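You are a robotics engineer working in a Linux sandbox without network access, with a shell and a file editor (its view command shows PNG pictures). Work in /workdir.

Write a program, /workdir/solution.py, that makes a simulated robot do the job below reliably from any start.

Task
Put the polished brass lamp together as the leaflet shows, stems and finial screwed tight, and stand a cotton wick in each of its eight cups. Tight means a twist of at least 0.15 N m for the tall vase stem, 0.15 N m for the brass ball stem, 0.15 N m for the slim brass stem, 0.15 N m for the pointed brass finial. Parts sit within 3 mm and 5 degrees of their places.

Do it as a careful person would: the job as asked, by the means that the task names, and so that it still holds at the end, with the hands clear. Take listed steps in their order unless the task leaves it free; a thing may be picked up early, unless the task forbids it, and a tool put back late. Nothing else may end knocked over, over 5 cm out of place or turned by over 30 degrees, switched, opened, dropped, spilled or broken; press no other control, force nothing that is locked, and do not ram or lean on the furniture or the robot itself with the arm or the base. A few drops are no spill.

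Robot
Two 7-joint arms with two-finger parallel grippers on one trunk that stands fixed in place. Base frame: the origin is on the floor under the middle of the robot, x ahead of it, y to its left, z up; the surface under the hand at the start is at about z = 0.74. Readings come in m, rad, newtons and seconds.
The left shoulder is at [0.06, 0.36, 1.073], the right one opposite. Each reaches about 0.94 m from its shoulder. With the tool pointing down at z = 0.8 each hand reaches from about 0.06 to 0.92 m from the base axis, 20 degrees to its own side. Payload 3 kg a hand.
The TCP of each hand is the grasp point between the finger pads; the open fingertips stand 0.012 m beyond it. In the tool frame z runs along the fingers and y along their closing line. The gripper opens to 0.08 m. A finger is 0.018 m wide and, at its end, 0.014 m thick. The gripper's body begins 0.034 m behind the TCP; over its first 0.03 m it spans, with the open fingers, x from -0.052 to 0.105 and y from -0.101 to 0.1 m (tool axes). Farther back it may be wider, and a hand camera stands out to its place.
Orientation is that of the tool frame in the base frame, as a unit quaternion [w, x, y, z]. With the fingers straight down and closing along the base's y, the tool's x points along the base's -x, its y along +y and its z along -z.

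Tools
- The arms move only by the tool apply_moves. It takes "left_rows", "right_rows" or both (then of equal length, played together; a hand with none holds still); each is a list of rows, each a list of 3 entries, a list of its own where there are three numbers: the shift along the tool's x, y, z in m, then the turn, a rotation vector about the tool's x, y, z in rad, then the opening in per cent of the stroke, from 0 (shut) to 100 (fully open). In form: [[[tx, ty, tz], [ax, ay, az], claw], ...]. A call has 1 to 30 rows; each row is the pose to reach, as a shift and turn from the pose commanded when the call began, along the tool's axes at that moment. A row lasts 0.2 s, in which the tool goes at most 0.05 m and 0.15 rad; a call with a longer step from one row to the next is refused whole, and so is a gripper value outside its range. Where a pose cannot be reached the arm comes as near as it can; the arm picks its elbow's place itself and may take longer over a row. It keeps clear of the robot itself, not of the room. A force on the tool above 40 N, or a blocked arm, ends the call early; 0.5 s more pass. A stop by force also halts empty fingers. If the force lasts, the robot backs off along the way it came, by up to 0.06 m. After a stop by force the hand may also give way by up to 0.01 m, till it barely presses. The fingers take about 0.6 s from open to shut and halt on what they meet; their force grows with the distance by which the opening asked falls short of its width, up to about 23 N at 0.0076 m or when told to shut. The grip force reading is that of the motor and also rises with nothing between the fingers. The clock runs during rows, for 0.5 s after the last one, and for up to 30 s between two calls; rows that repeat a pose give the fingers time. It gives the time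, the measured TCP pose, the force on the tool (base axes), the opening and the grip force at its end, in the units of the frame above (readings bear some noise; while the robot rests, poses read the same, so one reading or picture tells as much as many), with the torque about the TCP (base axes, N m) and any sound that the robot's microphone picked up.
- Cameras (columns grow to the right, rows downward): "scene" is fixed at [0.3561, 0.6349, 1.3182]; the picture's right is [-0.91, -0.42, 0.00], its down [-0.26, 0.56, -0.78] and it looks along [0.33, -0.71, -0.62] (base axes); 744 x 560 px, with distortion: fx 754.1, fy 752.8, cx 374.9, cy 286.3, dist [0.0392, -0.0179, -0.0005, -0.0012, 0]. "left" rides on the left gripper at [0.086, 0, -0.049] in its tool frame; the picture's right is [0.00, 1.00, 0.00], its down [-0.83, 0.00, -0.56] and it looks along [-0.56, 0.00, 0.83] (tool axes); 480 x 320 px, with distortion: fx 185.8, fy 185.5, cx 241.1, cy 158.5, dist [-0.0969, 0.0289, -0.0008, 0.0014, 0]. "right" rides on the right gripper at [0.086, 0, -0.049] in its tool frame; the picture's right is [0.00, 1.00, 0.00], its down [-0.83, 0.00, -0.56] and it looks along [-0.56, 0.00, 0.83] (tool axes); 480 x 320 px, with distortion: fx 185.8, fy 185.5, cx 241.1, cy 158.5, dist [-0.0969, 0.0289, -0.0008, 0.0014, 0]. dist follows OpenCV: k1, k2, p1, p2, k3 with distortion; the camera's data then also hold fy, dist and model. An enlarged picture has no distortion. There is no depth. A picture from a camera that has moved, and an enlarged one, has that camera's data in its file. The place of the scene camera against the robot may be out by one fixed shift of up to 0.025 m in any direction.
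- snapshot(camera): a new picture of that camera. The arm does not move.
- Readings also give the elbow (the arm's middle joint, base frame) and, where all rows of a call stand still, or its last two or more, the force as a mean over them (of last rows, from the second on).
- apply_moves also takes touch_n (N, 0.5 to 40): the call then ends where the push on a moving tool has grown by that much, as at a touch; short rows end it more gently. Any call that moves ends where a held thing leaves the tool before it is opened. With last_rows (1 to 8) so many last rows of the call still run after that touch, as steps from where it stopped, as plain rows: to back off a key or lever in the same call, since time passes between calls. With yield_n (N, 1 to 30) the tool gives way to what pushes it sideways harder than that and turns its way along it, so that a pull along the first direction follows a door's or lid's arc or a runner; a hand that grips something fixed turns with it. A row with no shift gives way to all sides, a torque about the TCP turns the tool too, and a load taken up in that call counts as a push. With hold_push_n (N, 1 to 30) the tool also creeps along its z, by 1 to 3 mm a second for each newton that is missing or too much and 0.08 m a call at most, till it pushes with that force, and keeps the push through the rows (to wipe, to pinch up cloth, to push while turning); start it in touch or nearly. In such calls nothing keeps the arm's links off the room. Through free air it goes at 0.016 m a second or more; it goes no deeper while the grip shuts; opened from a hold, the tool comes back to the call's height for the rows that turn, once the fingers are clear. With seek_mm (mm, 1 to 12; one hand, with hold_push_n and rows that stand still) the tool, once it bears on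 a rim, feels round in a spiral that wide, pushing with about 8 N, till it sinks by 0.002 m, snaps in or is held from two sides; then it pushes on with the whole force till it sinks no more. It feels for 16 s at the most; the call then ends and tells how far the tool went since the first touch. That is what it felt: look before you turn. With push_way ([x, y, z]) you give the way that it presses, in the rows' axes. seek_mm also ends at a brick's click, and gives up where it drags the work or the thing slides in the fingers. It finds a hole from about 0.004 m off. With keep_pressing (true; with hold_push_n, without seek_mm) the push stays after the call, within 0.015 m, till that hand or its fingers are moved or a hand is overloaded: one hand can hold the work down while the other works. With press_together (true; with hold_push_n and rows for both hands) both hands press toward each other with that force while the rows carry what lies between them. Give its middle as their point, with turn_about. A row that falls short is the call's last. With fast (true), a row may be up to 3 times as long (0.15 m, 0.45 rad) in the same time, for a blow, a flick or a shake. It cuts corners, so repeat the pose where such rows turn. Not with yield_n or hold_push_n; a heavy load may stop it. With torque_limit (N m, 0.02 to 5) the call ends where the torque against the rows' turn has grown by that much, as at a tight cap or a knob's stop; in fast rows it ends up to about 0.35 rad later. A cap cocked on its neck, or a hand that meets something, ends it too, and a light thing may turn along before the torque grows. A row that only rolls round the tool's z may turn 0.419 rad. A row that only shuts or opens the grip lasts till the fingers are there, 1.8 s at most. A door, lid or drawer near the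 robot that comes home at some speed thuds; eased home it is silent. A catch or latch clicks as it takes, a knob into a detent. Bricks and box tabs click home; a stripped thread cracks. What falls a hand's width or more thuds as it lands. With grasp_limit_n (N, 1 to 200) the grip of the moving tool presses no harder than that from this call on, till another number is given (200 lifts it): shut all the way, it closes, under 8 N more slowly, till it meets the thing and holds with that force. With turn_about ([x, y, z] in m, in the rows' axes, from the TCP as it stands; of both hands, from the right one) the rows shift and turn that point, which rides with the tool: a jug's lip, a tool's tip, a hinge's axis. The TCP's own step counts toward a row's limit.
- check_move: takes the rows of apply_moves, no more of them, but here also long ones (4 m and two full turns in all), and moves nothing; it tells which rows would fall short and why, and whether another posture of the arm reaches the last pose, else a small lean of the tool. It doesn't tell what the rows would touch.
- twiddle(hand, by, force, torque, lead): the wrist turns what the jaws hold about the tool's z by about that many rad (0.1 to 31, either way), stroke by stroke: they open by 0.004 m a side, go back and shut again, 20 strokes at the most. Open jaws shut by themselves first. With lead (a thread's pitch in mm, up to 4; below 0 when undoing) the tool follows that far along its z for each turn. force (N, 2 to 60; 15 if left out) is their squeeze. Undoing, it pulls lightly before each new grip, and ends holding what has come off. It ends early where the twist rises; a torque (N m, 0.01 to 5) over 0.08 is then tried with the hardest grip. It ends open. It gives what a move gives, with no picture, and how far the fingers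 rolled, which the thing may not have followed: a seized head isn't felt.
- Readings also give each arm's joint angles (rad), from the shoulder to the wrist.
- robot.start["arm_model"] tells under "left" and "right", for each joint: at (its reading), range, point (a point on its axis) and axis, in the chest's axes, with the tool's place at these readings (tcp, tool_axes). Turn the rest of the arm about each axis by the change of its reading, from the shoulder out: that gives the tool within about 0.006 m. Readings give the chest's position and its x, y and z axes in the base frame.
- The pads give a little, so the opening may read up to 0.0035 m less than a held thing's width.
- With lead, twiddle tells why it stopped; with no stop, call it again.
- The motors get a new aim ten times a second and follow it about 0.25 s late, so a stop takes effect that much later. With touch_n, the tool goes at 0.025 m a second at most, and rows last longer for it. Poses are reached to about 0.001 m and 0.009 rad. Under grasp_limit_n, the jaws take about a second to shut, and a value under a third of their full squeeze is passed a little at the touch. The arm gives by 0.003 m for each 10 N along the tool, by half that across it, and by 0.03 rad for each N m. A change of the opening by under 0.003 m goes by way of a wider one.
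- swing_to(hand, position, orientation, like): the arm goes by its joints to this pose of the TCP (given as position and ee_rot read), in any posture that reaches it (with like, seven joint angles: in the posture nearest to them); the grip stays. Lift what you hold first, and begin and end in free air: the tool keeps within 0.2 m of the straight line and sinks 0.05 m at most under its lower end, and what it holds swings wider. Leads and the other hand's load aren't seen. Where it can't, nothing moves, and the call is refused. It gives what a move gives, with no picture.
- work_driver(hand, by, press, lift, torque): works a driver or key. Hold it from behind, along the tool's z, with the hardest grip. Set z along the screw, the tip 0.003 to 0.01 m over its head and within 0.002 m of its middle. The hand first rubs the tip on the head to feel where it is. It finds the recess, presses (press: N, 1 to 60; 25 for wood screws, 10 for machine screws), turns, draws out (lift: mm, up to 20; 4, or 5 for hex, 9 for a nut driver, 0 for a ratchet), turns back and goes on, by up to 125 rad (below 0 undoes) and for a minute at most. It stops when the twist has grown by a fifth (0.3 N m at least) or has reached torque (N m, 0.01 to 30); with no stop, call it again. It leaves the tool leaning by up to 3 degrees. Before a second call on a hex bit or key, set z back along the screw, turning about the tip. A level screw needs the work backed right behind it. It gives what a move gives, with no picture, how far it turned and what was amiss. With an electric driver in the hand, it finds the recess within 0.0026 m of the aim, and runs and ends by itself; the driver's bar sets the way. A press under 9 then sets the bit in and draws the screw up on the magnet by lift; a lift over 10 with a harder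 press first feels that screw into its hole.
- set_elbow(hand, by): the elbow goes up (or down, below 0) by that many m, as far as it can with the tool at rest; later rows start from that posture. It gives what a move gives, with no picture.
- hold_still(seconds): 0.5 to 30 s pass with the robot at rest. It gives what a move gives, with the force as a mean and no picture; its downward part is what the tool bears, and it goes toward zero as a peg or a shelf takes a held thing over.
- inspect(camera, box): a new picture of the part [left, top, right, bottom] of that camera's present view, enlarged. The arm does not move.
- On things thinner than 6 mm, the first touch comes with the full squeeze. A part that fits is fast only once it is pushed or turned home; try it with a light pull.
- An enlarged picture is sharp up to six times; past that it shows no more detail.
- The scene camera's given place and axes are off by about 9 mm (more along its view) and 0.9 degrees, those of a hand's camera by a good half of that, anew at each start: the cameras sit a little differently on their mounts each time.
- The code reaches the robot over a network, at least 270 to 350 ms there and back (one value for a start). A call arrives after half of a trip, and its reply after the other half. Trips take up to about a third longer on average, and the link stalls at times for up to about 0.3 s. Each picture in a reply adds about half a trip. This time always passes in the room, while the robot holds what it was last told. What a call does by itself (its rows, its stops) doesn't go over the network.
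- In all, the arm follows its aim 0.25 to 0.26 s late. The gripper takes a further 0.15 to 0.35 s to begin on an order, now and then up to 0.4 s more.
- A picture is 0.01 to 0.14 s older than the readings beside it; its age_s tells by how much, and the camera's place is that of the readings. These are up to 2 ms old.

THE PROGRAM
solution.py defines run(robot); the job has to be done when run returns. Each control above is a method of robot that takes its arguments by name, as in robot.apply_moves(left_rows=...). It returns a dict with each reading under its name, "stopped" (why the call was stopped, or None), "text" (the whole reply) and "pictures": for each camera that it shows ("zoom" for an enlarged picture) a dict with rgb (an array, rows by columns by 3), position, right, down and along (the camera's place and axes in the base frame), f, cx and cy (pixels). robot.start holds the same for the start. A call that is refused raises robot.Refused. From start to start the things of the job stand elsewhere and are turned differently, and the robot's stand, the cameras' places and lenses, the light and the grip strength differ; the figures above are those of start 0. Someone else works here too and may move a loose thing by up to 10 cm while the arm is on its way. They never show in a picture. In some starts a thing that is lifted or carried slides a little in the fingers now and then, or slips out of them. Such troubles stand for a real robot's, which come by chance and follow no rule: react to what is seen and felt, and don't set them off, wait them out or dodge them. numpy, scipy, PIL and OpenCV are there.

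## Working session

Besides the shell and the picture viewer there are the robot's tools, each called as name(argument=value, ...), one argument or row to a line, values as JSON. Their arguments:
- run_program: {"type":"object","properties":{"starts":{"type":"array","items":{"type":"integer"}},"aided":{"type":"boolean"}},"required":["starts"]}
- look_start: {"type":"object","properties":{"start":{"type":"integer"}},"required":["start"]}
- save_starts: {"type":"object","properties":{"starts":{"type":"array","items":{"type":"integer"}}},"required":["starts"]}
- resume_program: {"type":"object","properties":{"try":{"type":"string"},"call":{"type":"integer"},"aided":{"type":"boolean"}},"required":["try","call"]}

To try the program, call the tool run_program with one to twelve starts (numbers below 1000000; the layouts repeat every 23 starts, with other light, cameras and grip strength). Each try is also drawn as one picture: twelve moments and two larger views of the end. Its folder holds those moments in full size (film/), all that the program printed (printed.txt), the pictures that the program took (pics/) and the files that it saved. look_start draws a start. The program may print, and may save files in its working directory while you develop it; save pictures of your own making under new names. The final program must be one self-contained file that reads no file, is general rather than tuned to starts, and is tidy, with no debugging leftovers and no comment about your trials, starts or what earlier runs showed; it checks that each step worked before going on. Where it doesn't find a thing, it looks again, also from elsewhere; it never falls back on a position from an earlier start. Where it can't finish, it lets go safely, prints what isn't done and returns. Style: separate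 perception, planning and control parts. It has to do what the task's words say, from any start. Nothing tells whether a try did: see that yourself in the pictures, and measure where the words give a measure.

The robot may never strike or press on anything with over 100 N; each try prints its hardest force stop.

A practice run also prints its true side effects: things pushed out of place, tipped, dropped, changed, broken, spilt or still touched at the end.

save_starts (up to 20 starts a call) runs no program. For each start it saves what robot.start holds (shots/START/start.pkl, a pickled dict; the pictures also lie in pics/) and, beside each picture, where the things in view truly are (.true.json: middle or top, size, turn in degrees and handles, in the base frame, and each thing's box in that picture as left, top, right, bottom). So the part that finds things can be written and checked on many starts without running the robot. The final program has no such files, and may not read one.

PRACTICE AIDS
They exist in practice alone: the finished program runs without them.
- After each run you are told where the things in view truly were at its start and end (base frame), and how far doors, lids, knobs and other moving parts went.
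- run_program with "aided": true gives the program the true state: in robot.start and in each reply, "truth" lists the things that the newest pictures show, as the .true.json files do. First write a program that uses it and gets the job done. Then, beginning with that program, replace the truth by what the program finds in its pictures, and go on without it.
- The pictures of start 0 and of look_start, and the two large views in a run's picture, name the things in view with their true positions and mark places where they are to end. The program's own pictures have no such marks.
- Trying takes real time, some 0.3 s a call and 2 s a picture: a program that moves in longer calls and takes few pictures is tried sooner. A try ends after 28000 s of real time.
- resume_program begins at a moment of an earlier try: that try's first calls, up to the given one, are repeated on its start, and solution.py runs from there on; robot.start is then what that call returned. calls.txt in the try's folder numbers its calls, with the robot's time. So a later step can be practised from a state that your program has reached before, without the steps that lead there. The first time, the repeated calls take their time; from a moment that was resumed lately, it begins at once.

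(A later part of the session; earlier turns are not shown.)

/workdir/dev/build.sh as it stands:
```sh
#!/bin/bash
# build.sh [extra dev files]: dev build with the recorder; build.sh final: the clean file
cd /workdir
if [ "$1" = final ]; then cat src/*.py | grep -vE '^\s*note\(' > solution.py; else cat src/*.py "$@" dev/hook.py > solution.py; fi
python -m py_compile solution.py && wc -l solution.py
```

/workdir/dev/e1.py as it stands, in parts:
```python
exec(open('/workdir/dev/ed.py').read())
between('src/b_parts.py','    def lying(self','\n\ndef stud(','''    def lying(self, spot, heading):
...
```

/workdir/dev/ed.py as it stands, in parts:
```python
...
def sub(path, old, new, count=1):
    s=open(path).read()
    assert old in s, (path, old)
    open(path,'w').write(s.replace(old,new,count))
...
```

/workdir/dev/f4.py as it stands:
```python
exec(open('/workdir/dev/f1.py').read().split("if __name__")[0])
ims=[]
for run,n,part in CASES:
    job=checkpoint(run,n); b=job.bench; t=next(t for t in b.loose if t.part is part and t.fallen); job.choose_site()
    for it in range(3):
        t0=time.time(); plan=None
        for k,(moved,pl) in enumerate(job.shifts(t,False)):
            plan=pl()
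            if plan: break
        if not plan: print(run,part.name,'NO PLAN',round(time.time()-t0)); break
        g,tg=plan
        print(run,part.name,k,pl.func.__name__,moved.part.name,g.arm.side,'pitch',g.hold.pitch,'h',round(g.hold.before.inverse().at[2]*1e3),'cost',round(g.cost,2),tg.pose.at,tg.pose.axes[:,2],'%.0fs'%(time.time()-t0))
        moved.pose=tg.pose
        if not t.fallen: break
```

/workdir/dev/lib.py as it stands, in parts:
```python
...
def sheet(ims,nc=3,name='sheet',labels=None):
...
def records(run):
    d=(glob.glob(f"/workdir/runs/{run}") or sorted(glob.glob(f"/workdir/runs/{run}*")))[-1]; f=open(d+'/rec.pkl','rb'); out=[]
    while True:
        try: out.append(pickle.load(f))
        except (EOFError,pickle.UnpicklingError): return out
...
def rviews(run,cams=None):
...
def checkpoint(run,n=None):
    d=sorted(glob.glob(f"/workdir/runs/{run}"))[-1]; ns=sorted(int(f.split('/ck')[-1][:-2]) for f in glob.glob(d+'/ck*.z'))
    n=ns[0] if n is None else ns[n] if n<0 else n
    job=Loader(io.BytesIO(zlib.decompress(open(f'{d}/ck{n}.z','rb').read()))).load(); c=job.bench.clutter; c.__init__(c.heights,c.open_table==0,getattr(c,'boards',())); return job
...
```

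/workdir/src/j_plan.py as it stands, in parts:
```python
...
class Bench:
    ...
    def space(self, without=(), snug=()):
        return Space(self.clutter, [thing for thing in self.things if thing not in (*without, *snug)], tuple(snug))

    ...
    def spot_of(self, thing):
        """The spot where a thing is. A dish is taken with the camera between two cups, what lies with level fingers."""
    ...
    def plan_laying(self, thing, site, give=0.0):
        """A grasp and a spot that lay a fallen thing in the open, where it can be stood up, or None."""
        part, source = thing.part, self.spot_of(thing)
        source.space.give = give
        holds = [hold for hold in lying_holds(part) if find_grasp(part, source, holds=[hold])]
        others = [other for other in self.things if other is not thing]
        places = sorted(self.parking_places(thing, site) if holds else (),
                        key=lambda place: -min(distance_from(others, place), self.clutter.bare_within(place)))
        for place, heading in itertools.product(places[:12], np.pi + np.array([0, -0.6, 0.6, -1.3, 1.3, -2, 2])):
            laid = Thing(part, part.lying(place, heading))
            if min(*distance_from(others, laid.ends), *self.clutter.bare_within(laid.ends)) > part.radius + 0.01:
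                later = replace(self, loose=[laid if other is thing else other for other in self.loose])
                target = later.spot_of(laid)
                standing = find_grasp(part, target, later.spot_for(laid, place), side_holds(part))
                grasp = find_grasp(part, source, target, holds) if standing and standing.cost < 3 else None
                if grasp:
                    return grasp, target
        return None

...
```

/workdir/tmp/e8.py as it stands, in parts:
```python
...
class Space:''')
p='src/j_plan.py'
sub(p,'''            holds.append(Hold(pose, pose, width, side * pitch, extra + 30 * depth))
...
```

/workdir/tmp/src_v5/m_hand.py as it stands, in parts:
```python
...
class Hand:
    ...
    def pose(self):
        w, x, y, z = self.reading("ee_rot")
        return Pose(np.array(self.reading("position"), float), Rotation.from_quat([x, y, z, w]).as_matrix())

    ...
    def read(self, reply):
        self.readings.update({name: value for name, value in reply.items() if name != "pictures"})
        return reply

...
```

View /workdir/tmp/sheet.png

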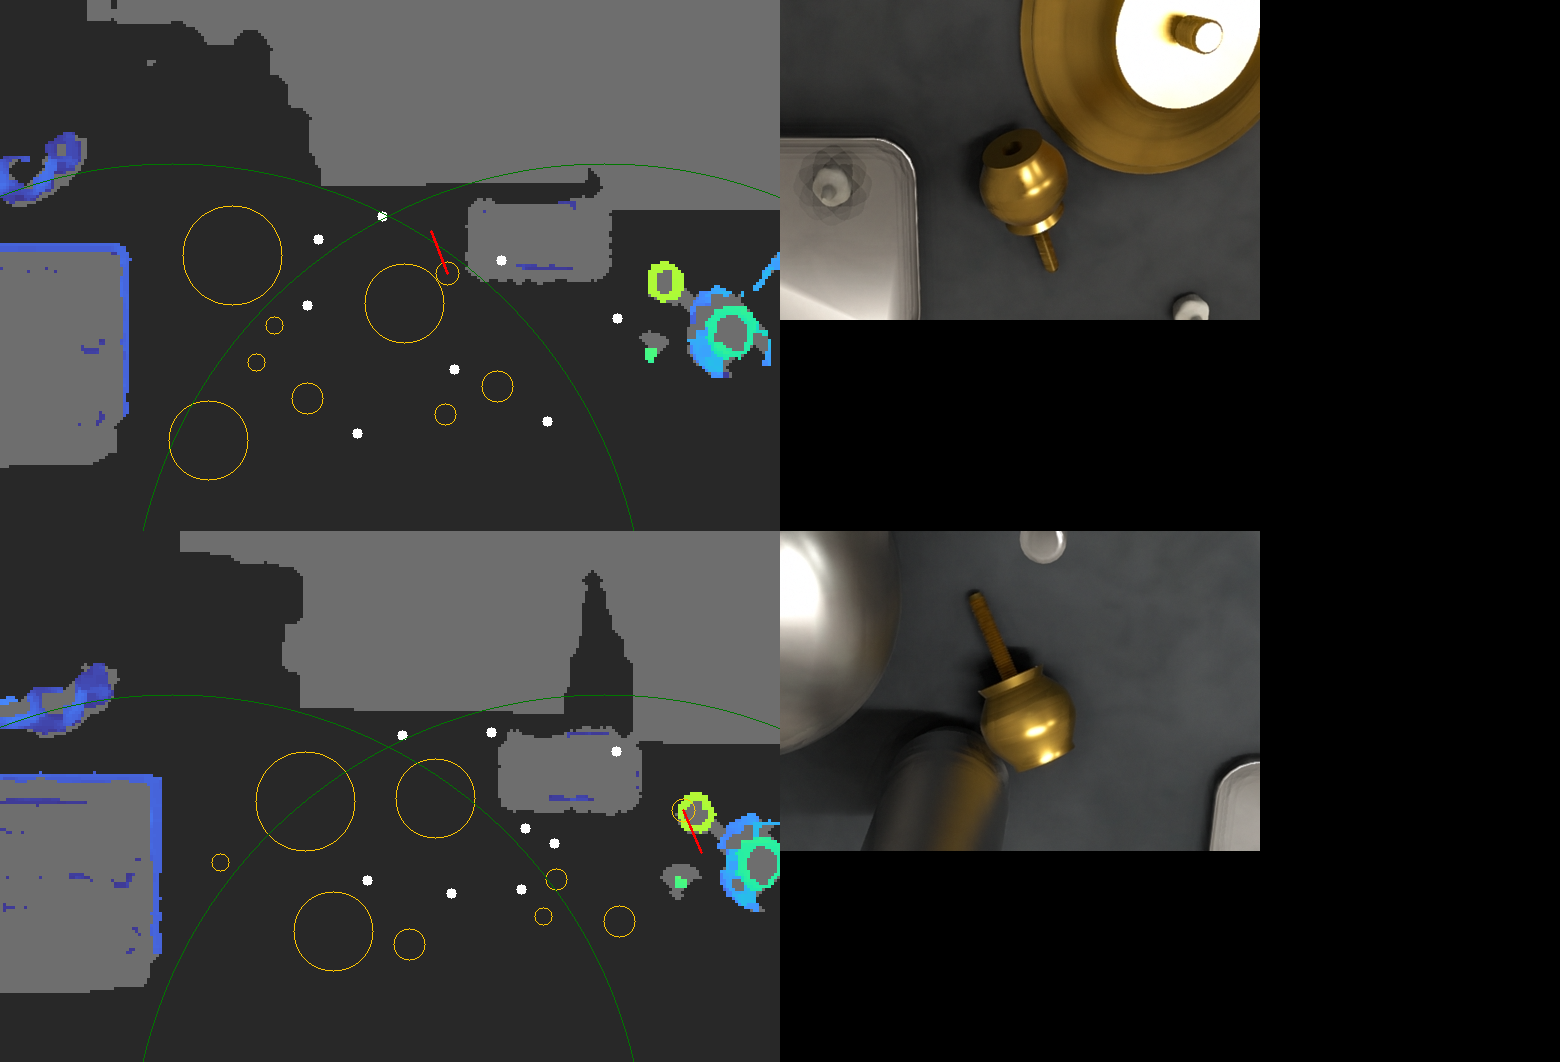

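```bash
cd /workdir && cat > dev/f7.py <<'E'
exec(open('/workdir/dev/lib.py').read())
import re
run='025_start3'
ns=sorted(int(f.split('/ck')[-1][:-2]) for f in glob.glob(f'runs/{run}/ck*.z')); print(ns[:8])
job=checkpoint(run,[n for n in ns if n<172][-1]); b=job.bench
for t in b.loose: print(t.part.name,t.pose.at,round(t.pose.tilt,2))
R=records(run)
for n in (0,172,174,176,180):
    print(n,[(t['name'][:14],t['centre'],t['tilt']) for t in (R[n][2].get('truth') or []) if 'finial' in t['name'] or 'collar' in t['name']])
r=R[175][2]; print({k:r[k] for k in r if k.startswith('left')}, r['stopped'])
V,_=rviews(run); sheet([v.rgb for v in V if 171<v.n<183],3)
E
python dev/f7.py
```

```text
[145, 169, 176, 178, 196, 227, 250, 282]
three-cup dish [0.48   0.2105 0.74  ] 0.0
finial [0.5992 0.0482 0.74  ] 0.0
five-cup dish [0.8424 0.2584 0.74  ] 0.0
slim stem [0.8239 0.3837 0.74  ] 0.0
tall vase stem [ 0.5283 -0.189   0.74  ] 0.0
ball stem [ 0.665  -0.2097  0.74  ] 0.0
bell collar [ 0.6178 -0.0526  0.74  ] 0.0
flat ring [ 0.716 -0.124  0.74 ] 0.0
cotton wick [ 0.8607 -0.0135  0.74  ] 0.0
cotton wick [0.8567 0.0946 0.74  ] 0.0
cotton wick [0.6729 0.1918 0.74  ] 0.0
cotton wick [ 0.7667 -0.3017  0.74  ] 0.0
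cotton wick [0.5054 0.1075 0.74  ] 0.0
cotton wick [ 0.7819 -0.119   0.74  ] 0.0
cotton wick [ 0.7963 -0.1537  0.744 ] 0.0
cotton wick [0.5604 0.0325 0.7496] 1.58
0 [('brass bell col', [0.617, -0.052, 0.75], 0)]
172 [('brass bell col', [0.617, -0.052, 0.75], 0)]
174 [('brass bell col', [0.617, -0.052, 0.75], 0)]
176 [('brass bell col', [0.617, -0.052, 0.75], 0)]
180 [('brass bell col', [0.617, -0.052, 0.75], 0)]
{'left_position': [0.5699, 0.0327, 0.7783], 'left_ee_rot': [0.004, 0.96, -0.016, 0.281], 'left_ft_force': [0.0, 0.5, -0.8], 'left_ft_torque': [0.04, 0.0, -0.01], 'left_grip_width': 0.0334, 'left_grip_force': 0.0, 'left_joint angles': [0.356, 0.641, 0.175, 2.032, -1.733, 0.339, -1.056], 'left_elbow': [0.2938, 0.2577, 1.2797], "left joints allow a turn about the tool's z of": [2.618, -3.142]} stopped in row 5 (left hand): the force on the tool changed by as much as was asked; the commanded pose now lies on the row's line, as far along as the tool got
```

View /workdir/tmp/sheet.png

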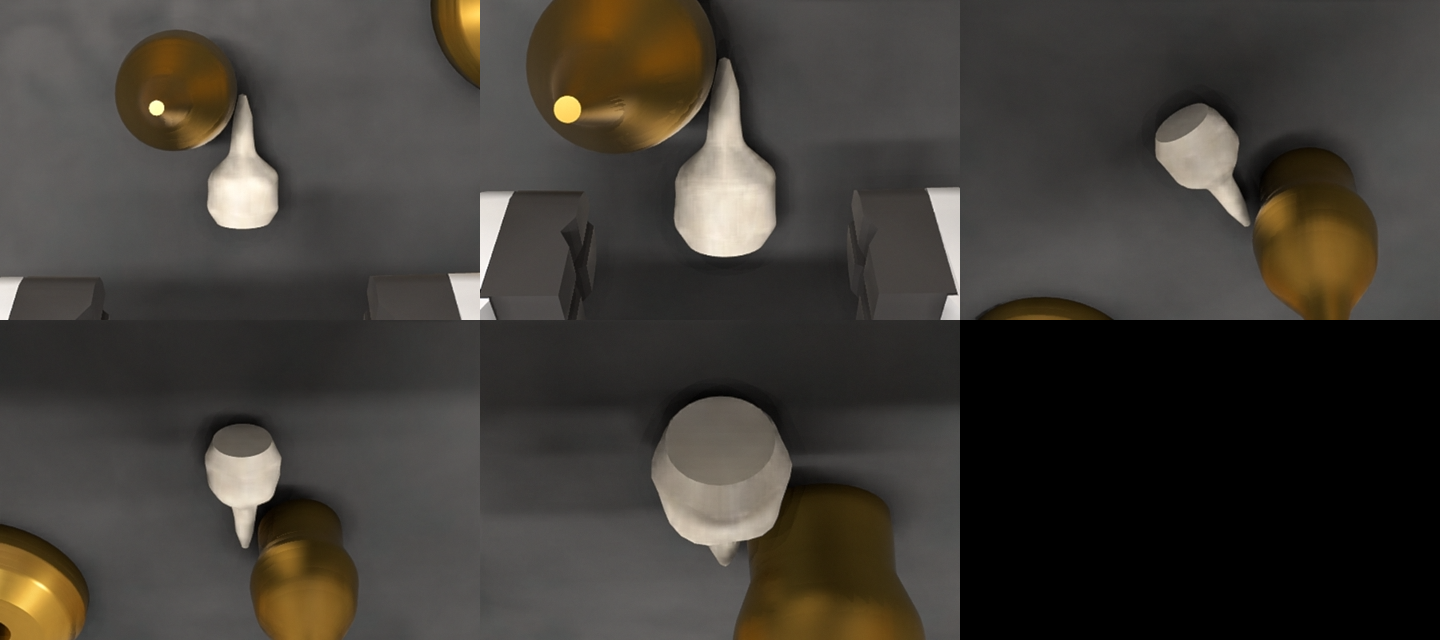

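```bash
cd /workdir && python - <<'E'
exec(open('/workdir/dev/ed.py').read())
J='src/j_plan.py'
sub(J,'''        """A grasp and a spot that lay a fallen thing in the open, where it can be stood up, or None."""
        part, source = thing.part, self.spot_of(thing)
        source.space.give = give
''','''        """A grasp and a spot that lay a fallen thing in the open, where it can be stood up, or None.

        Where the hand needs some give, it may also take the thing with one finger higher than the other.
        """
        part, source = thing.part, self.spot_of(thing)
        source.space.give = give
        source.yaws = np.add.outer(source.yaws, (0.0, -0.2, 0.2, -0.35, 0.35) if give else (0.0,)).ravel()
''')
E
sed -i "s/^for run,n,part in CASES:/for run,n,part in [('025_start6',380,BALL),('025_start10',392,BALL)]:/" dev/f4.py; time python dev/f4.py
```

```text
025_start6 ball stem 3 plan_laying ball stem right pitch 1.57 h 19 cost 1.48 [ 0.5656 -0.2498  0.7678] [-0.2548 -0.9179 -0.3043] 18s
025_start6 ball stem 0 plan_shift ball stem right pitch -1.4 h 26 cost 2.78 [ 0.57 -0.25  0.74] [0. 0. 1.] 2s
025_start10 ball stem NO PLAN 5
real	0m26.062s
user	0m26.477s
sys	0m0.408s
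```

```bash
cd /workdir && dev/build.sh && cat dev/sum.sh dev/chk.py | head -50
```

```text
2981 solution.py
#!/bin/bash
# sum.sh RUN: short account of each try
cd /workdir
for d in runs/$1_start*; do
  echo "== $d shifts $(grep -c '^> SHIFT' $d/log.txt) pecks $(grep -c '^> peck' $d/log.txt) wicks $(grep -c '^> WICK' $d/log.txt) maxoff $(grep '^> wick' $d/log.txt | awk '{print $3*1000}' | sort -n | tail -3 | xargs) screwed $(grep '^> screwed' $d/log.txt | awk '{print substr($(NF-1),1,1) substr($NF,1,1)}' | xargs)"
  grep -nE "^> TROUBLE|REFUSED|Traceback" $d/log.txt | cut -c1-150
  python dev/chk.py $(basename $d)
done
"""chk.py RUN [a b]: wick offsets from their cups, by the truth in the replies"""
exec(open('/workdir/dev/lib.py').read())
def geometry(T):
    by={}
    for t in T: by.setdefault(t['name'],[]).append(t)
    out=[]
    stems=[by[n][0] for n in ('tall vase stem','brass ball stem','slim brass stem','brass lamp foot') if n in by]
    ball=by.get('brass ball stem')
    if not ball: return None
    ax=np.mean([s['centre'][:2] for s in stems if np.hypot(*(np.array(s['centre'][:2])-ball[0]['centre'][:2]))<.005],0)
    for name,n,r,z in (('five-cup oil dish',5,.062,.956),('three-cup oil dish',3,.045,1.046)):
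        if name not in by or by[name][0]['centre'][2]<.9: continue
        yaw=by[name][0]['yaw']
        W=[w for w in by.get('cotton wick',[]) if abs(w['centre'][2]-z)<.02]
        best=None
        for off in (-90,90):
            res=[]
            for w in W:
                d=np.array(w['centre'][:2])-ax; a=np.degrees(np.arctan2(d[1],d[0]))
                res.append((round(a),round((np.hypot(*d)-r)*1e3,1),round(float(np.radians(wrap(a-yaw-off,360/n))*r*1e3),1),round((w['centre'][2]-z)*1e3),w['tilt']))
            c=sum(abs(x[2]) for x in res)
            if best is None or c<best[0]: best=c,sorted(res),yaw+off
        out.append((n,best[2]%(360/n),[tuple(map(float,x)) for x in best[1]]))
    return ax,out
if __name__=='__main__':
    R=records(sys.argv[1]); last=None
    rng=range(int(sys.argv[2]),min(len(R),int(sys.argv[3])+1)) if len(sys.argv)>2 else range(len(R)-1,0,-1)
    for n in rng:
        r=R[n][2]
        if isinstance(r,dict) and r.get('truth'):
            g=geometry(r['truth'])
            if g and g[1]:
                s=str(g[1]).replace('.0,',',').replace('.0)',')')
                if s!=last: print(n,R[n][0][:5],g[0].round(4),s)
                last=s
                if len(sys.argv)<=2: break
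```

run_program(
  starts=[69,71,73,74,75,77,78,82,83,85,86,88],
  aided=true,
)

```text
start 69: the program ran to its end; ended at 2011 s after 674 calls; force stops 0; side effects: none; picture: runs/026_start69/film.png
truly, at the start (base frame, m): brass lamp foot middle [0.703, -0.046, 0.778], turned 88.0 degrees; brass bell collar middle [0.826, -0.012, 0.75], turned -114.0 degrees; flat brass ring middle [0.486, -0.163, 0.747], turned 147.0 degrees; five-cup oil dish middle [0.764, 0.134, 0.754], turned -99.0 degrees; three-cup oil dish middle [0.543, 0.207, 0.754], turned -91.0 degrees; cotton wick middle [0.504, -0.076, 0.757], turned -7.0 degrees; cotton wick middle [0.573, 0.017, 0.757], turned -133.0 degrees; cotton wick middle [0.826, -0.106, 0.757], turned 127.0 degrees; cotton wick middle [0.609, -0.21, 0.757], turned -118.0 degrees; cotton wick middle [0.775, -0.411, 0.757], turned 78.0 degrees; cotton wick middle [0.648, -0.169, 0.757], turned -34.0 degrees; cotton wick middle [0.512, -0.423, 0.757], turned 128.0 degrees; cotton wick middle [0.688, -0.219, 0.757], turned -98.0 degrees; tall vase stem middle [0.598, 0.082, 0.785], turned 120.0 degrees; brass ball stem middle [0.444, -0.051, 0.779], turned -139.0 degrees; slim brass stem middle [0.544, 0.308, 0.79], turned 11.0 degrees
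truly, at the end (base frame, m): brass lamp foot middle [0.661, -0.021, 0.778], turned 96.0 degrees; brass bell collar middle [0.662, -0.022, 0.795], turned -96.0 degrees; flat brass ring middle [0.662, -0.021, 0.877], turned 97.0 degrees; five-cup oil dish middle [0.655, -0.021, 0.938], turned -87.0 degrees; three-cup oil dish middle [0.65, -0.022, 1.028], turned -87.0 degrees; cotton wick middle [0.639, 0.036, 0.956], turned 2.0 degrees; cotton wick middle [0.6, -0.025, 0.956], turned 136.0 degrees; cotton wick middle [0.683, 0.017, 1.046], turned 98.0 degrees; cotton wick middle [0.645, -0.08, 0.956], turned -130.0 degrees; cotton wick middle [0.686, -0.06, 1.046], turned 48.0 degrees; cotton wick middle [0.71, 0.018, 0.956], turned -85.0 degrees; cotton wick middle [0.616, -0.025, 1.046], turned -153.0 degrees; cotton wick middle [0.713, -0.055, 0.956], turned -110.0 degrees; tall vase stem middle [0.661, -0.021, 0.85], turned 113.0 degrees; brass ball stem middle [0.661, -0.021, 0.923], turned -165.0 degrees; slim brass stem middle [0.661, -0.021, 1.002], turned -22.0 degrees
The lamp is together and has a wick in each cup.

start 71: the program ran to its end; ended at 2102 s after 732 calls; force stops 0; side effects: none; picture: runs/026_start71/film.png
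truly, at the start (base frame, m): brass lamp foot middle [0.824, -0.047, 0.778], turned -83.0 degrees; brass bell collar middle [0.602, 0.007, 0.75], turned 98.0 degrees; flat brass ring middle [0.512, -0.224, 0.747], turned 105.0 degrees; five-cup oil dish middle [0.812, 0.12, 0.754], turned -90.0 degrees; three-cup oil dish middle [0.631, 0.234, 0.754], turned -88.0 degrees; cotton wick middle [0.637, -0.176, 0.757], turned -145.0 degrees; cotton wick middle [0.664, -0.288, 0.757], turned -102.0 degrees; cotton wick middle [0.81, -0.233, 0.761], turned -38.0 degrees; cotton wick middle [0.565, -0.402, 0.757], turned 39.0 degrees; cotton wick middle [0.598, -0.255, 0.757], turned -57.0 degrees; cotton wick middle [0.641, -0.051, 0.757], turned 171.0 degrees; cotton wick middle [0.495, -0.41, 0.757], turned -29.0 degrees; cotton wick middle [0.723, -0.356, 0.757], turned 145.0 degrees; tall vase stem middle [0.668, -0.366, 0.785], turned -161.0 degrees; brass ball stem middle [0.694, -0.231, 0.779], turned -177.0 degrees; slim brass stem middle [0.666, 0.118, 0.79], turned 178.0 degrees
truly, at the end (base frame, m): brass lamp foot middle [0.499, 0.079, 0.778], turned -23.0 degrees; brass bell collar middle [0.499, 0.079, 0.795], turned 58.0 degrees; flat brass ring middle [0.499, 0.078, 0.877], turned 93.0 degrees; five-cup oil dish middle [0.493, 0.079, 0.938], turned -87.0 degrees; three-cup oil dish middle [0.489, 0.073, 1.028], turned -61.0 degrees; cotton wick middle [0.477, 0.137, 0.956], turned -135.0 degrees; cotton wick middle [0.482, 0.02, 0.956], turned -41.0 degrees; cotton wick middle [0.552, 0.046, 0.956], turned 3.0 degrees; cotton wick middle [0.539, 0.056, 1.046], turned 29.0 degrees; cotton wick middle [0.437, 0.076, 0.956], turned -19.0 degrees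; cotton wick middle [0.548, 0.118, 0.956], turned 171.0 degrees; cotton wick middle [0.46, 0.056, 1.046], turned 171.0 degrees; tall vase stem middle [0.499, 0.079, 0.85], turned -152.0 degrees; brass ball stem middle [0.499, 0.079, 0.923], turned -166.0 degrees; slim brass stem middle [0.499, 0.079, 1.002], turned -174.0 degrees; pointed brass finial middle [0.499, 0.079, 1.074], turned -132.0 degrees
The lamp is together and has a wick in each cup.

start 73: the program ran to its end; ended at 1922 s after 626 calls; force stops 0; side effects: none; picture: runs/026_start73/film.png
truly, at the start (base frame, m): brass lamp foot middle [0.654, 0.044, 0.778], turned 89.0 degrees; brass bell collar middle [0.547, 0.24, 0.75], turned 137.0 degrees; flat brass ring middle [0.391, -0.001, 0.747], turned -33.0 degrees; five-cup oil dish middle [0.713, 0.245, 0.754], turned -85.0 degrees; three-cup oil dish middle [0.46, 0.443, 0.754], turned 111.0 degrees; cotton wick middle [0.752, 0.075, 0.757], turned 133.0 degrees; cotton wick middle [0.805, -0.193, 0.757], turned 153.0 degrees; cotton wick middle [0.769, 0.121, 0.757], turned -103.0 degrees; cotton wick middle [0.448, -0.098, 0.757], turned 94.0 degrees; cotton wick middle [0.5, 0.12, 0.757], turned 81.0 degrees; cotton wick middle [0.564, -0.189, 0.757], turned -80.0 degrees; cotton wick middle [0.681, -0.183, 0.761], turned -150.0 degrees; cotton wick middle [0.679, -0.219, 0.761], turned -176.0 degrees; tall vase stem middle [0.487, -0.163, 0.785], turned -62.0 degrees; brass ball stem middle [0.532, -0.056, 0.779], turned -85.0 degrees; slim brass stem middle [0.851, 0.347, 0.79], turned -100.0 degrees
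truly, at the end (base frame, m): brass lamp foot middle [0.629, 0.031, 0.778], turned 89.0 degrees; brass bell collar middle [0.629, 0.031, 0.795], turned 118.0 degrees; flat brass ring middle [0.629, 0.031, 0.877], turned -14.0 degrees; five-cup oil dish middle [0.623, 0.031, 0.938], turned -90.0 degrees; three-cup oil dish middle [0.64, 0.029, 1.028], turned 79.0 degrees; cotton wick middle [0.61, 0.089, 0.956], turned 59.0 degrees; cotton wick middle [0.599, -0.002, 1.046], turned -147.0 degrees; cotton wick middle [0.614, 0.075, 1.046], turned -72.0 degrees; cotton wick middle [0.567, 0.032, 0.956], turned 80.0 degrees; cotton wick middle [0.679, 0.068, 0.956], turned 87.0 degrees; cotton wick middle [0.673, 0.024, 1.046], turned -90.0 degrees; cotton wick middle [0.61, -0.028, 0.956], turned -95.0 degrees; cotton wick middle [0.679, -0.004, 0.956], turned -99.0 degrees; tall vase stem middle [0.629, 0.031, 0.85], turned -62.0 degrees; brass ball stem middle [0.629, 0.031, 0.923], turned -101.0 degrees; slim brass stem middle [0.629, 0.031, 1.002], turned -148.0 degrees
The lamp is together and has a wick in each cup.

start 74: the program ran to its end; ended at 1735 s after 568 calls; force stops 0; side effects: none; picture: runs/026_start74/film.png
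truly, at the start (base frame, m): brass lamp foot middle [0.594, 0.021, 0.778], turned 158.0 degrees; brass bell collar middle [0.728, 0.064, 0.75], turned 1.0 degrees; flat brass ring middle [0.411, -0.026, 0.747], turned 27.0 degrees; five-cup oil dish middle [0.649, 0.288, 0.754], turned -93.0 degrees; three-cup oil dish middle [0.434, 0.2, 0.754], turned -79.0 degrees; cotton wick middle [0.424, -0.106, 0.757], turned 179.0 degrees; cotton wick middle [0.614, -0.154, 0.757], turned 118.0 degrees; cotton wick middle [0.741, -0.328, 0.761], turned 157.0 degrees; cotton wick middle [0.817, -0.292, 0.757], turned 117.0 degrees; cotton wick middle [0.565, -0.243, 0.757], turned 150.0 degrees; cotton wick middle [0.667, -0.103, 0.757], turned -86.0 degrees; cotton wick middle [0.5, -0.18, 0.757], turned 123.0 degrees; cotton wick middle [0.55, -0.098, 0.757], turned -101.0 degrees; tall vase stem middle [0.756, -0.025, 0.785], turned -26.0 degrees; brass ball stem middle [0.376, -0.16, 0.779], turned 166.0 degrees; slim brass stem middle [0.808, 0.28, 0.79], turned -15.0 degrees
truly, at the end (base frame, m): brass lamp foot middle [0.59, 0.05, 0.778], turned 146.0 degrees; brass bell collar middle [0.589, 0.05, 0.795], turned -12.0 degrees; flat brass ring middle [0.59, 0.05, 0.877], turned 43.0 degrees; five-cup oil dish middle [0.586, 0.055, 0.938], turned -146.0 degrees; three-cup oil dish middle [0.579, 0.051, 1.028], turned -96.0 degrees; cotton wick middle [0.554, 0.102, 0.956], turned -161.0 degrees; cotton wick middle [0.53, 0.033, 0.956], turned 127.0 degrees; cotton wick middle [0.546, 0.054, 1.046], turned -33.0 degrees; cotton wick middle [0.609, 0.009, 1.046], turned -4.0 degrees; cotton wick middle [0.618, 0.086, 1.046], turned 170.0 degrees; cotton wick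 middle [0.647, 0.029, 0.956], turned -137.0 degrees; cotton wick middle [0.588, -0.011, 0.956], turned 123.0 degrees; cotton wick middle [0.628, 0.099, 0.956], turned -131.0 degrees; tall vase stem middle [0.59, 0.05, 0.85], turned -42.0 degrees; brass ball stem middle [0.59, 0.05, 0.923], turned 178.0 degrees; slim brass stem middle [0.59, 0.05, 1.002], turned -48.0 degrees
The lamp is together and has a wick in each cup.

start 75: the program ran to its end; ended at 1951 s after 652 calls; force stops 0; side effects: none; picture: runs/026_start75/film.png
truly, at the start (base frame, m): brass lamp foot middle [0.617, -0.027, 0.778], turned 87.0 degrees; brass bell collar middle [0.492, 0.091, 0.75], turned -23.0 degrees; flat brass ring middle [0.478, -0.183, 0.747], turned 13.0 degrees; five-cup oil dish middle [0.697, 0.253, 0.754], turned 7.0 degrees; three-cup oil dish middle [0.382, 0.289, 0.754], turned -27.0 degrees; cotton wick middle [0.724, 0.116, 0.757], turned 179.0 degrees; cotton wick middle [0.613, 0.133, 0.757], turned -116.0 degrees; cotton wick middle [0.592, -0.383, 0.757], turned 119.0 degrees; cotton wick middle [0.742, -0.089, 0.757], turned -120.0 degrees; cotton wick middle [0.507, -0.111, 0.757], turned -40.0 degrees; cotton wick middle [0.762, 0.01, 0.757], turned -168.0 degrees; cotton wick middle [0.689, -0.19, 0.761], turned -171.0 degrees; cotton wick middle [0.42, -0.265, 0.757], turned -86.0 degrees; tall vase stem middle [0.431, -0.096, 0.785], turned -151.0 degrees; brass ball stem middle [0.596, -0.145, 0.779], turned -76.0 degrees; slim brass stem middle [0.563, 0.117, 0.79], turned -18.0 degrees
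truly, at the end (base frame, m): brass lamp foot middle [0.615, -0.027, 0.778], turned 83.0 degrees; brass bell collar middle [0.615, -0.027, 0.795], turned -67.0 degrees; flat brass ring middle [0.616, -0.026, 0.877], turned 23.0 degrees; five-cup oil dish middle [0.614, -0.032, 0.938], turned -18.0 degrees; three-cup oil dish middle [0.605, -0.031, 1.028], turned -66.0 degrees; cotton wick middle [0.666, 0.01, 0.956], turned -94.0 degrees; cotton wick middle [0.598, 0.033, 0.956], turned -31.0 degrees; cotton wick middle [0.574, -0.043, 1.046], turned 39.0 degrees; cotton wick middle [0.665, -0.062, 0.956], turned -149.0 degrees; cotton wick middle [0.554, -0.026, 0.956], turned -53.0 degrees; cotton wick middle [0.652, -0.052, 1.046], turned 53.0 degrees; cotton wick middle [0.597, -0.084, 0.956], turned -46.0 degrees; cotton wick middle [0.621, 0.019, 1.046], turned -26.0 degrees; tall vase stem middle [0.615, -0.027, 0.85], turned -148.0 degrees; brass ball stem middle [0.615, -0.027, 0.923], turned -101.0 degrees; slim brass stem middle [0.615, -0.027, 1.002], turned 34.0 degrees
The lamp is together and has a wick in each cup.

start 77: the program ran to its end; ended at 2062 s after 709 calls; force stops 0; side effects: none; picture: runs/026_start77/film.png
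truly, at the start (base frame, m): brass lamp foot middle [0.645, -0.043, 0.778], turned 92.0 degrees; brass bell collar middle [0.519, 0.152, 0.75], turned 132.0 degrees; flat brass ring middle [0.463, -0.138, 0.747], turned -160.0 degrees; five-cup oil dish middle [0.763, 0.297, 0.754], turned 93.0 degrees; three-cup oil dish middle [0.551, 0.352, 0.754], turned -35.0 degrees; cotton wick middle [0.749, 0.016, 0.757], turned 7.0 degrees; cotton wick middle [0.799, -0.239, 0.757], turned -97.0 degrees; cotton wick middle [0.518, -0.06, 0.757], turned 15.0 degrees; cotton wick middle [0.597, -0.223, 0.757], turned -5.0 degrees; cotton wick middle [0.626, -0.303, 0.757], turned -33.0 degrees; cotton wick middle [0.789, -0.016, 0.757], turned 39.0 degrees; cotton wick middle [0.691, -0.407, 0.757], turned 82.0 degrees; cotton wick middle [0.622, -0.187, 0.757], turned -175.0 degrees; tall vase stem middle [0.393, -0.04, 0.785], turned 147.0 degrees; brass ball stem middle [0.518, -0.343, 0.779], turned 77.0 degrees; slim brass stem middle [0.388, 0.179, 0.79], turned -75.0 degrees
truly, at the end (base frame, m): brass lamp foot middle [0.649, 0.004, 0.778], turned 86.0 degrees; brass bell collar middle [0.649, 0.004, 0.795], turned -134.0 degrees; flat brass ring middle [0.649, 0.005, 0.877], turned -166.0 degrees; five-cup oil dish middle [0.655, 0.002, 0.938], turned 67.0 degrees; three-cup oil dish middle [0.637, 0.002, 1.028], turned -76.0 degrees; cotton wick middle [0.69, 0.051, 0.956], turned 22.0 degrees; cotton wick middle [0.681, -0.028, 1.046], turned -147.0 degrees; cotton wick middle [0.618, 0.058, 0.956], turned -19.0 degrees; cotton wick middle [0.643, -0.055, 0.956], turned 21.0 degrees; cotton wick middle [0.662, 0.048, 1.046], turned -14.0 degrees; cotton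 wick middle [0.588, -0.007, 0.956], turned -25.0 degrees; cotton wick middle [0.603, -0.005, 1.046], turned 1.0 degrees; cotton wick middle [0.706, -0.019, 0.956], turned 171.0 degrees; tall vase stem middle [0.649, 0.004, 0.85], turned 150.0 degrees; brass ball stem middle [0.649, 0.004, 0.923], turned 130.0 degrees; slim brass stem middle [0.649, 0.004, 1.002], turned -93.0 degrees
The lamp is together and has a wick in each cup.

start 78: the program ran to its end; ended at 2033 s after 682 calls; force stops 0; side effects: none; picture: runs/026_start78/film.png
truly, at the start (base frame, m): brass lamp foot middle [0.715, -0.044, 0.778], turned 66.0 degrees; brass bell collar middle [0.532, 0.144, 0.75], turned 94.0 degrees; flat brass ring middle [0.568, -0.159, 0.747], turned 43.0 degrees; five-cup oil dish middle [0.713, 0.195, 0.754], turned -90.0 degrees; three-cup oil dish middle [0.446, 0.299, 0.754], turned -134.0 degrees; cotton wick middle [0.423, -0.174, 0.757], turned -44.0 degrees; cotton wick middle [0.706, -0.399, 0.757], turned 136.0 degrees; cotton wick middle [0.463, -0.234, 0.757], turned 84.0 degrees; cotton wick middle [0.626, -0.332, 0.757], turned 0.0 degrees; cotton wick middle [0.61, 0.096, 0.757], turned -97.0 degrees; cotton wick middle [0.543, -0.042, 0.757], turned 91.0 degrees; cotton wick middle [0.506, -0.332, 0.757], turned -23.0 degrees; cotton wick middle [0.572, 0.023, 0.757], turned -25.0 degrees; tall vase stem middle [0.454, 0.032, 0.785], turned 136.0 degrees; brass ball stem middle [0.479, -0.109, 0.779], turned 89.0 degrees; slim brass stem middle [0.863, 0.292, 0.79], turned 171.0 degrees
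truly, at the end (base frame, m): brass lamp foot middle [0.62, -0.048, 0.778], turned 57.0 degrees; brass bell collar middle [0.62, -0.048, 0.795], turned 55.0 degrees; flat brass ring middle [0.62, -0.048, 0.877], turned 51.0 degrees; five-cup oil dish middle [0.617, -0.043, 0.938], turned -157.0 degrees; three-cup oil dish middle [0.615, -0.038, 1.028], turned -157.0 degrees; cotton wick middle [0.594, 0.008, 0.956], turned -25.0 degrees; cotton wick middle [0.592, -0.084, 1.046], turned 5.0 degrees; cotton wick middle [0.606, -0.108, 0.956], turned 83.0 degrees; cotton wick middle [0.665, -0.054, 1.046], turned -27.0 degrees; cotton wick middle [0.673, -0.08, 0.956], turned -77.0 degrees; cotton wick middle [0.558, -0.055, 0.956], turned 92.0 degrees; cotton wick middle [0.602, -0.007, 1.046], turned 117.0 degrees; cotton wick middle [0.666, -0.008, 0.956], turned -26.0 degrees; tall vase stem middle [0.62, -0.048, 0.85], turned 116.0 degrees; brass ball stem middle [0.62, -0.048, 0.923], turned 71.0 degrees; slim brass stem middle [0.62, -0.048, 1.002], turned 155.0 degrees
The lamp is together and has a wick in each cup.

start 82: the program ran to its end; ended at 1912 s after 655 calls; force stops 0; side effects: none; picture: runs/026_start82/film.png
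truly, at the start (base frame, m): brass lamp foot middle [0.702, -0.106, 0.778], turned 167.0 degrees; brass bell collar middle [0.564, 0.06, 0.75], turned 72.0 degrees; flat brass ring middle [0.541, -0.218, 0.747], turned -4.0 degrees; five-cup oil dish middle [0.774, 0.086, 0.754], turned -92.0 degrees; three-cup oil dish middle [0.849, 0.252, 0.754], turned 55.0 degrees; cotton wick middle [0.541, -0.04, 0.757], turned -170.0 degrees; cotton wick middle [0.817, -0.082, 0.757], turned -6.0 degrees; cotton wick middle [0.751, -0.358, 0.761], turned 39.0 degrees; cotton wick middle [0.593, -0.127, 0.757], turned -50.0 degrees; cotton wick middle [0.511, -0.121, 0.757], turned -165.0 degrees; cotton wick middle [0.459, -0.338, 0.757], turned -20.0 degrees; cotton wick middle [0.577, -0.446, 0.757], turned 46.0 degrees; cotton wick middle [0.451, -0.241, 0.757], turned 170.0 degrees; tall vase stem middle [0.627, -0.285, 0.785], turned -114.0 degrees; brass ball stem middle [0.646, -0.391, 0.779], turned -3.0 degrees; slim brass stem middle [0.64, 0.106, 0.79], turned 36.0 degrees
truly, at the end (base frame, m): brass lamp foot middle [0.628, -0.041, 0.778], turned 171.0 degrees; brass bell collar middle [0.629, -0.041, 0.795], turned 17.0 degrees; flat brass ring middle [0.628, -0.041, 0.877], turned 54.0 degrees; five-cup oil dish middle [0.622, -0.041, 0.938], turned -86.0 degrees; three-cup oil dish middle [0.634, -0.051, 1.028], turned 31.0 degrees; cotton wick middle [0.568, -0.045, 0.956], turned 169.0 degrees; cotton wick middle [0.676, -0.001, 0.956], turned -176.0 degrees; cotton wick middle [0.614, -0.1, 0.956], turned -61.0 degrees; cotton wick middle [0.606, 0.017, 0.956], turned -127.0 degrees; cotton wick middle [0.652, -0.079, 1.046], turned -35.0 degrees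; cotton wick middle [0.682, -0.074, 0.956], turned 179.0 degrees; tall vase stem middle [0.628, -0.041, 0.85], turned -92.0 degrees; brass ball stem middle [0.628, -0.041, 0.923], turned 11.0 degrees; slim brass stem middle [0.628, -0.041, 1.002], turned 71.0 degrees; pointed brass finial middle [0.628, -0.041, 1.074], turned -120.0 degrees; long-stemmed strainer middle [0.584, -0.537, 0.801], turned 90.0 degrees
The lamp is together and has a wick in each cup.

start 83: the program ran to its end; ended at 1941 s after 645 calls; force stops 0; side effects: none; picture: runs/026_start83/film.png
truly, at the start (base frame, m): brass lamp foot middle [0.749, -0.034, 0.778], turned 64.0 degrees; brass bell collar middle [0.527, 0.105, 0.75], turned -105.0 degrees; flat brass ring middle [0.563, -0.217, 0.747], turned 53.0 degrees; five-cup oil dish middle [0.775, 0.162, 0.754], turned -104.0 degrees; three-cup oil dish middle [0.511, 0.291, 0.754], turned -29.0 degrees; cotton wick middle [0.567, -0.033, 0.757], turned 150.0 degrees; cotton wick middle [0.607, -0.037, 0.757], turned -2.0 degrees; cotton wick middle [0.674, -0.31, 0.757], turned -174.0 degrees; cotton wick middle [0.423, -0.226, 0.757], turned 19.0 degrees; cotton wick middle [0.493, -0.246, 0.757], turned -76.0 degrees; cotton wick middle [0.455, -0.291, 0.757], turned 144.0 degrees; cotton wick middle [0.651, -0.214, 0.757], turned -105.0 degrees; cotton wick middle [0.902, -0.244, 0.757], turned -102.0 degrees; tall vase stem middle [0.56, 0.023, 0.785], turned 125.0 degrees; brass ball stem middle [0.581, -0.101, 0.779], turned 20.0 degrees; slim brass stem middle [0.616, 0.135, 0.79], turned 61.0 degrees
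truly, at the end (base frame, m): brass lamp foot middle [0.66, -0.001, 0.778], turned 55.0 degrees; brass bell collar middle [0.66, -0.001, 0.795], turned -125.0 degrees; flat brass ring middle [0.661, -0.001, 0.877], turned 124.0 degrees; five-cup oil dish middle [0.657, 0.004, 0.938], turned -149.0 degrees; three-cup oil dish middle [0.651, -0.007, 1.028], turned -54.0 degrees; cotton wick middle [0.63, 0.051, 0.956], turned 125.0 degrees; cotton wick middle [0.655, 0.045, 1.046], turned 89.0 degrees; cotton wick middle [0.655, -0.063, 0.956], turned -68.0 degrees; cotton wick middle [0.623, -0.026, 1.046], turned -25.0 degrees; cotton wick middle [0.717, -0.025, 0.956], turned -39.0 degrees; cotton wick middle [0.601, -0.014, 0.956], turned -22.0 degrees; tall vase stem middle [0.66, -0.001, 0.85], turned 96.0 degrees; brass ball stem middle [0.66, -0.001, 0.923], turned 7.0 degrees; slim brass stem middle [0.66, -0.001, 1.002], turned 65.0 degrees; long-stemmed strainer middle [0.584, -0.437, 0.801], turned 90.0 degrees; cream laundry tray middle [0.579, 0.578, 0.757], turned -90.0 degrees
The lamp is together and has a wick in each cup.

start 85: the program ran to its end; ended at 2025 s after 661 calls; force stops 0; side effects: none; picture: runs/026_start85/film.png
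truly, at the start (base frame, m): brass lamp foot middle [0.703, -0.094, 0.778], turned 90.0 degrees; brass bell collar middle [0.509, 0.064, 0.75], turned 178.0 degrees; flat brass ring middle [0.453, -0.24, 0.747], turned -39.0 degrees; five-cup oil dish middle [0.703, 0.068, 0.754], turned -90.0 degrees; three-cup oil dish middle [0.568, 0.228, 0.754], turned -89.0 degrees; cotton wick middle [0.546, -0.136, 0.757], turned 61.0 degrees; cotton wick middle [0.443, -0.152, 0.757], turned 93.0 degrees; cotton wick middle [0.789, -0.196, 0.757], turned -144.0 degrees; cotton wick middle [0.563, -0.235, 0.757], turned -4.0 degrees; cotton wick middle [0.8, -0.004, 0.757], turned 169.0 degrees; cotton wick middle [0.588, -0.436, 0.757], turned 103.0 degrees; cotton wick middle [0.742, -0.504, 0.757], turned 51.0 degrees; cotton wick middle [0.61, -0.274, 0.757], turned -39.0 degrees; tall vase stem middle [0.573, -0.045, 0.785], turned -142.0 degrees; brass ball stem middle [0.554, -0.344, 0.779], turned -160.0 degrees; slim brass stem middle [0.826, 0.175, 0.79], turned 44.0 degrees
truly, at the end (base frame, m): brass lamp foot middle [0.539, 0.053, 0.778], turned 128.0 degrees; brass bell collar middle [0.539, 0.052, 0.795], turned -175.0 degrees; flat brass ring middle [0.54, 0.053, 0.877], turned -26.0 degrees; five-cup oil dish middle [0.544, 0.049, 0.938], turned 53.0 degrees; three-cup oil dish middle [0.535, 0.064, 1.028], turned -163.0 degrees; cotton wick middle [0.477, 0.055, 0.956], turned 60.0 degrees; cotton wick middle [0.519, -0.005, 0.956], turned 173.0 degrees; cotton wick middle [0.585, 0.043, 1.046], turned -134.0 degrees; cotton wick middle [0.59, 0.09, 0.956], turned 26.0 degrees; cotton wick middle [0.588, 0.016, 0.956], turned -172.0 degrees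; cotton wick middle [0.525, 0.097, 1.046], turned -78.0 degrees; cotton wick middle [0.507, 0.02, 1.046], turned -78.0 degrees; cotton wick middle [0.522, 0.114, 0.956], turned -9.0 degrees; tall vase stem middle [0.539, 0.053, 0.85], turned -140.0 degrees; brass ball stem middle [0.539, 0.053, 0.923], turned -132.0 degrees; slim brass stem middle [0.539, 0.053, 1.002], turned 10.0 degrees
The lamp is together and has a wick in each cup.

start 86: the program ran to its end; ended at 2028 s after 698 calls; force stops 0; side effects: none; picture: runs/026_start86/film.png
truly, at the start (base frame, m): brass lamp foot middle [0.659, -0.013, 0.778], turned 91.0 degrees; brass bell collar middle [0.839, 0.344, 0.75], turned -162.0 degrees; flat brass ring middle [0.477, -0.221, 0.747], turned -28.0 degrees; five-cup oil dish middle [0.693, 0.169, 0.754], turned -171.0 degrees; three-cup oil dish middle [0.443, 0.266, 0.754], turned -90.0 degrees; cotton wick middle [0.78, 0.059, 0.757], turned -102.0 degrees; cotton wick middle [0.628, -0.335, 0.757], turned 42.0 degrees; cotton wick middle [0.55, -0.023, 0.757], turned -125.0 degrees; cotton wick middle [0.753, -0.229, 0.761], turned -153.0 degrees; cotton wick middle [0.562, -0.172, 0.757], turned -149.0 degrees; cotton wick middle [0.806, -0.292, 0.757], turned 105.0 degrees; cotton wick middle [0.667, -0.118, 0.757], turned 42.0 degrees; cotton wick middle [0.586, -0.228, 0.757], turned -16.0 degrees; tall vase stem middle [0.471, 0.045, 0.785], turned 92.0 degrees; brass ball stem middle [0.473, -0.092, 0.779], turned 102.0 degrees; slim brass stem middle [0.549, 0.319, 0.79], turned 94.0 degrees
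truly, at the end (base frame, m): brass lamp foot middle [0.658, -0.012, 0.778], turned 88.0 degrees; brass bell collar middle [0.657, -0.012, 0.795], turned 162.0 degrees; flat brass ring middle [0.657, -0.012, 0.877], turned -15.0 degrees; five-cup oil dish middle [0.655, -0.007, 0.938], turned -158.0 degrees; three-cup oil dish middle [0.646, -0.013, 1.028], turned -86.0 degrees; cotton wick middle [0.677, 0.028, 1.046], turned -93.0 degrees; cotton wick middle [0.611, -0.016, 1.046], turned 142.0 degrees; cotton wick middle [0.634, 0.044, 0.956], turned -32.0 degrees; cotton wick middle [0.643, -0.072, 0.956], turned -125.0 degrees; cotton wick middle [0.705, 0.028, 0.956], turned -169.0 degrees; cotton wick middle [0.683, -0.05, 1.046], turned -5.0 degrees; cotton wick middle [0.709, -0.045, 0.956], turned 42.0 degrees; cotton wick middle [0.596, -0.015, 0.956], turned -45.0 degrees; tall vase stem middle [0.658, -0.012, 0.85], turned 85.0 degrees; brass ball stem middle [0.658, -0.012, 0.923], turned 88.0 degrees; slim brass stem middle [0.658, -0.012, 1.002], turned 56.0 degrees
The lamp is together and has a wick in each cup.

start 88: the program ran to its end; ended at 1848 s after 600 calls; force stops 0; side effects: none; picture: runs/026_start88/film.png
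truly, at the start (base frame, m): brass lamp foot middle [0.636, 0.006, 0.778], turned 86.0 degrees; brass bell collar middle [0.557, 0.167, 0.75], turned 8.0 degrees; flat brass ring middle [0.565, -0.21, 0.747], turned 3.0 degrees; five-cup oil dish middle [0.694, 0.173, 0.754], turned 93.0 degrees; three-cup oil dish middle [0.454, 0.296, 0.754], turned -178.0 degrees; cotton wick middle [0.6, -0.313, 0.757], turned -23.0 degrees; cotton wick middle [0.739, -0.007, 0.757], turned -29.0 degrees; cotton wick middle [0.778, 0.051, 0.757], turned -97.0 degrees; cotton wick middle [0.428, -0.146, 0.757], turned -38.0 degrees; cotton wick middle [0.793, -0.202, 0.757], turned 89.0 degrees; cotton wick middle [0.631, -0.179, 0.757], turned 15.0 degrees; cotton wick middle [0.641, -0.255, 0.757], turned -119.0 degrees; cotton wick middle [0.367, -0.155, 0.757], turned -129.0 degrees; tall vase stem middle [0.469, -0.023, 0.785], turned 47.0 degrees; brass ball stem middle [0.533, -0.31, 0.779], turned -51.0 degrees; slim brass stem middle [0.535, 0.387, 0.79], turned 10.0 degrees
truly, at the end (base frame, m): brass lamp foot middle [0.636, 0.007, 0.778], turned 84.0 degrees; brass bell collar middle [0.636, 0.006, 0.795], turned -44.0 degrees; flat brass ring middle [0.635, 0.007, 0.877], turned 15.0 degrees; five-cup oil dish middle [0.641, 0.005, 0.938], turned 77.0 degrees; three-cup oil dish middle [0.642, 0.016, 1.028], turned 150.0 degrees; cotton wick middle [0.659, -0.033, 1.046], turned 28.0 degrees; cotton wick middle [0.595, 0.054, 0.956], turned -29.0 degrees; cotton wick middle [0.668, 0.059, 0.956], turned -136.0 degrees; cotton wick middle [0.578, -0.016, 0.956], turned -39.0 degrees; cotton wick middle [0.659, 0.045, 1.046], turned 89.0 degrees; cotton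 wick middle [0.695, -0.007, 0.956], turned -5.0 degrees; cotton wick middle [0.641, -0.054, 0.956], turned -100.0 degrees; cotton wick middle [0.59, 0.007, 1.046], turned 1.0 degrees; tall vase stem middle [0.636, 0.007, 0.85], turned 43.0 degrees; brass ball stem middle [0.636, 0.007, 0.923], turned 14.0 degrees; slim brass stem middle [0.636, 0.007, 1.002], turned -33.0 degrees
The lamp is together and has a wick in each cup.
```

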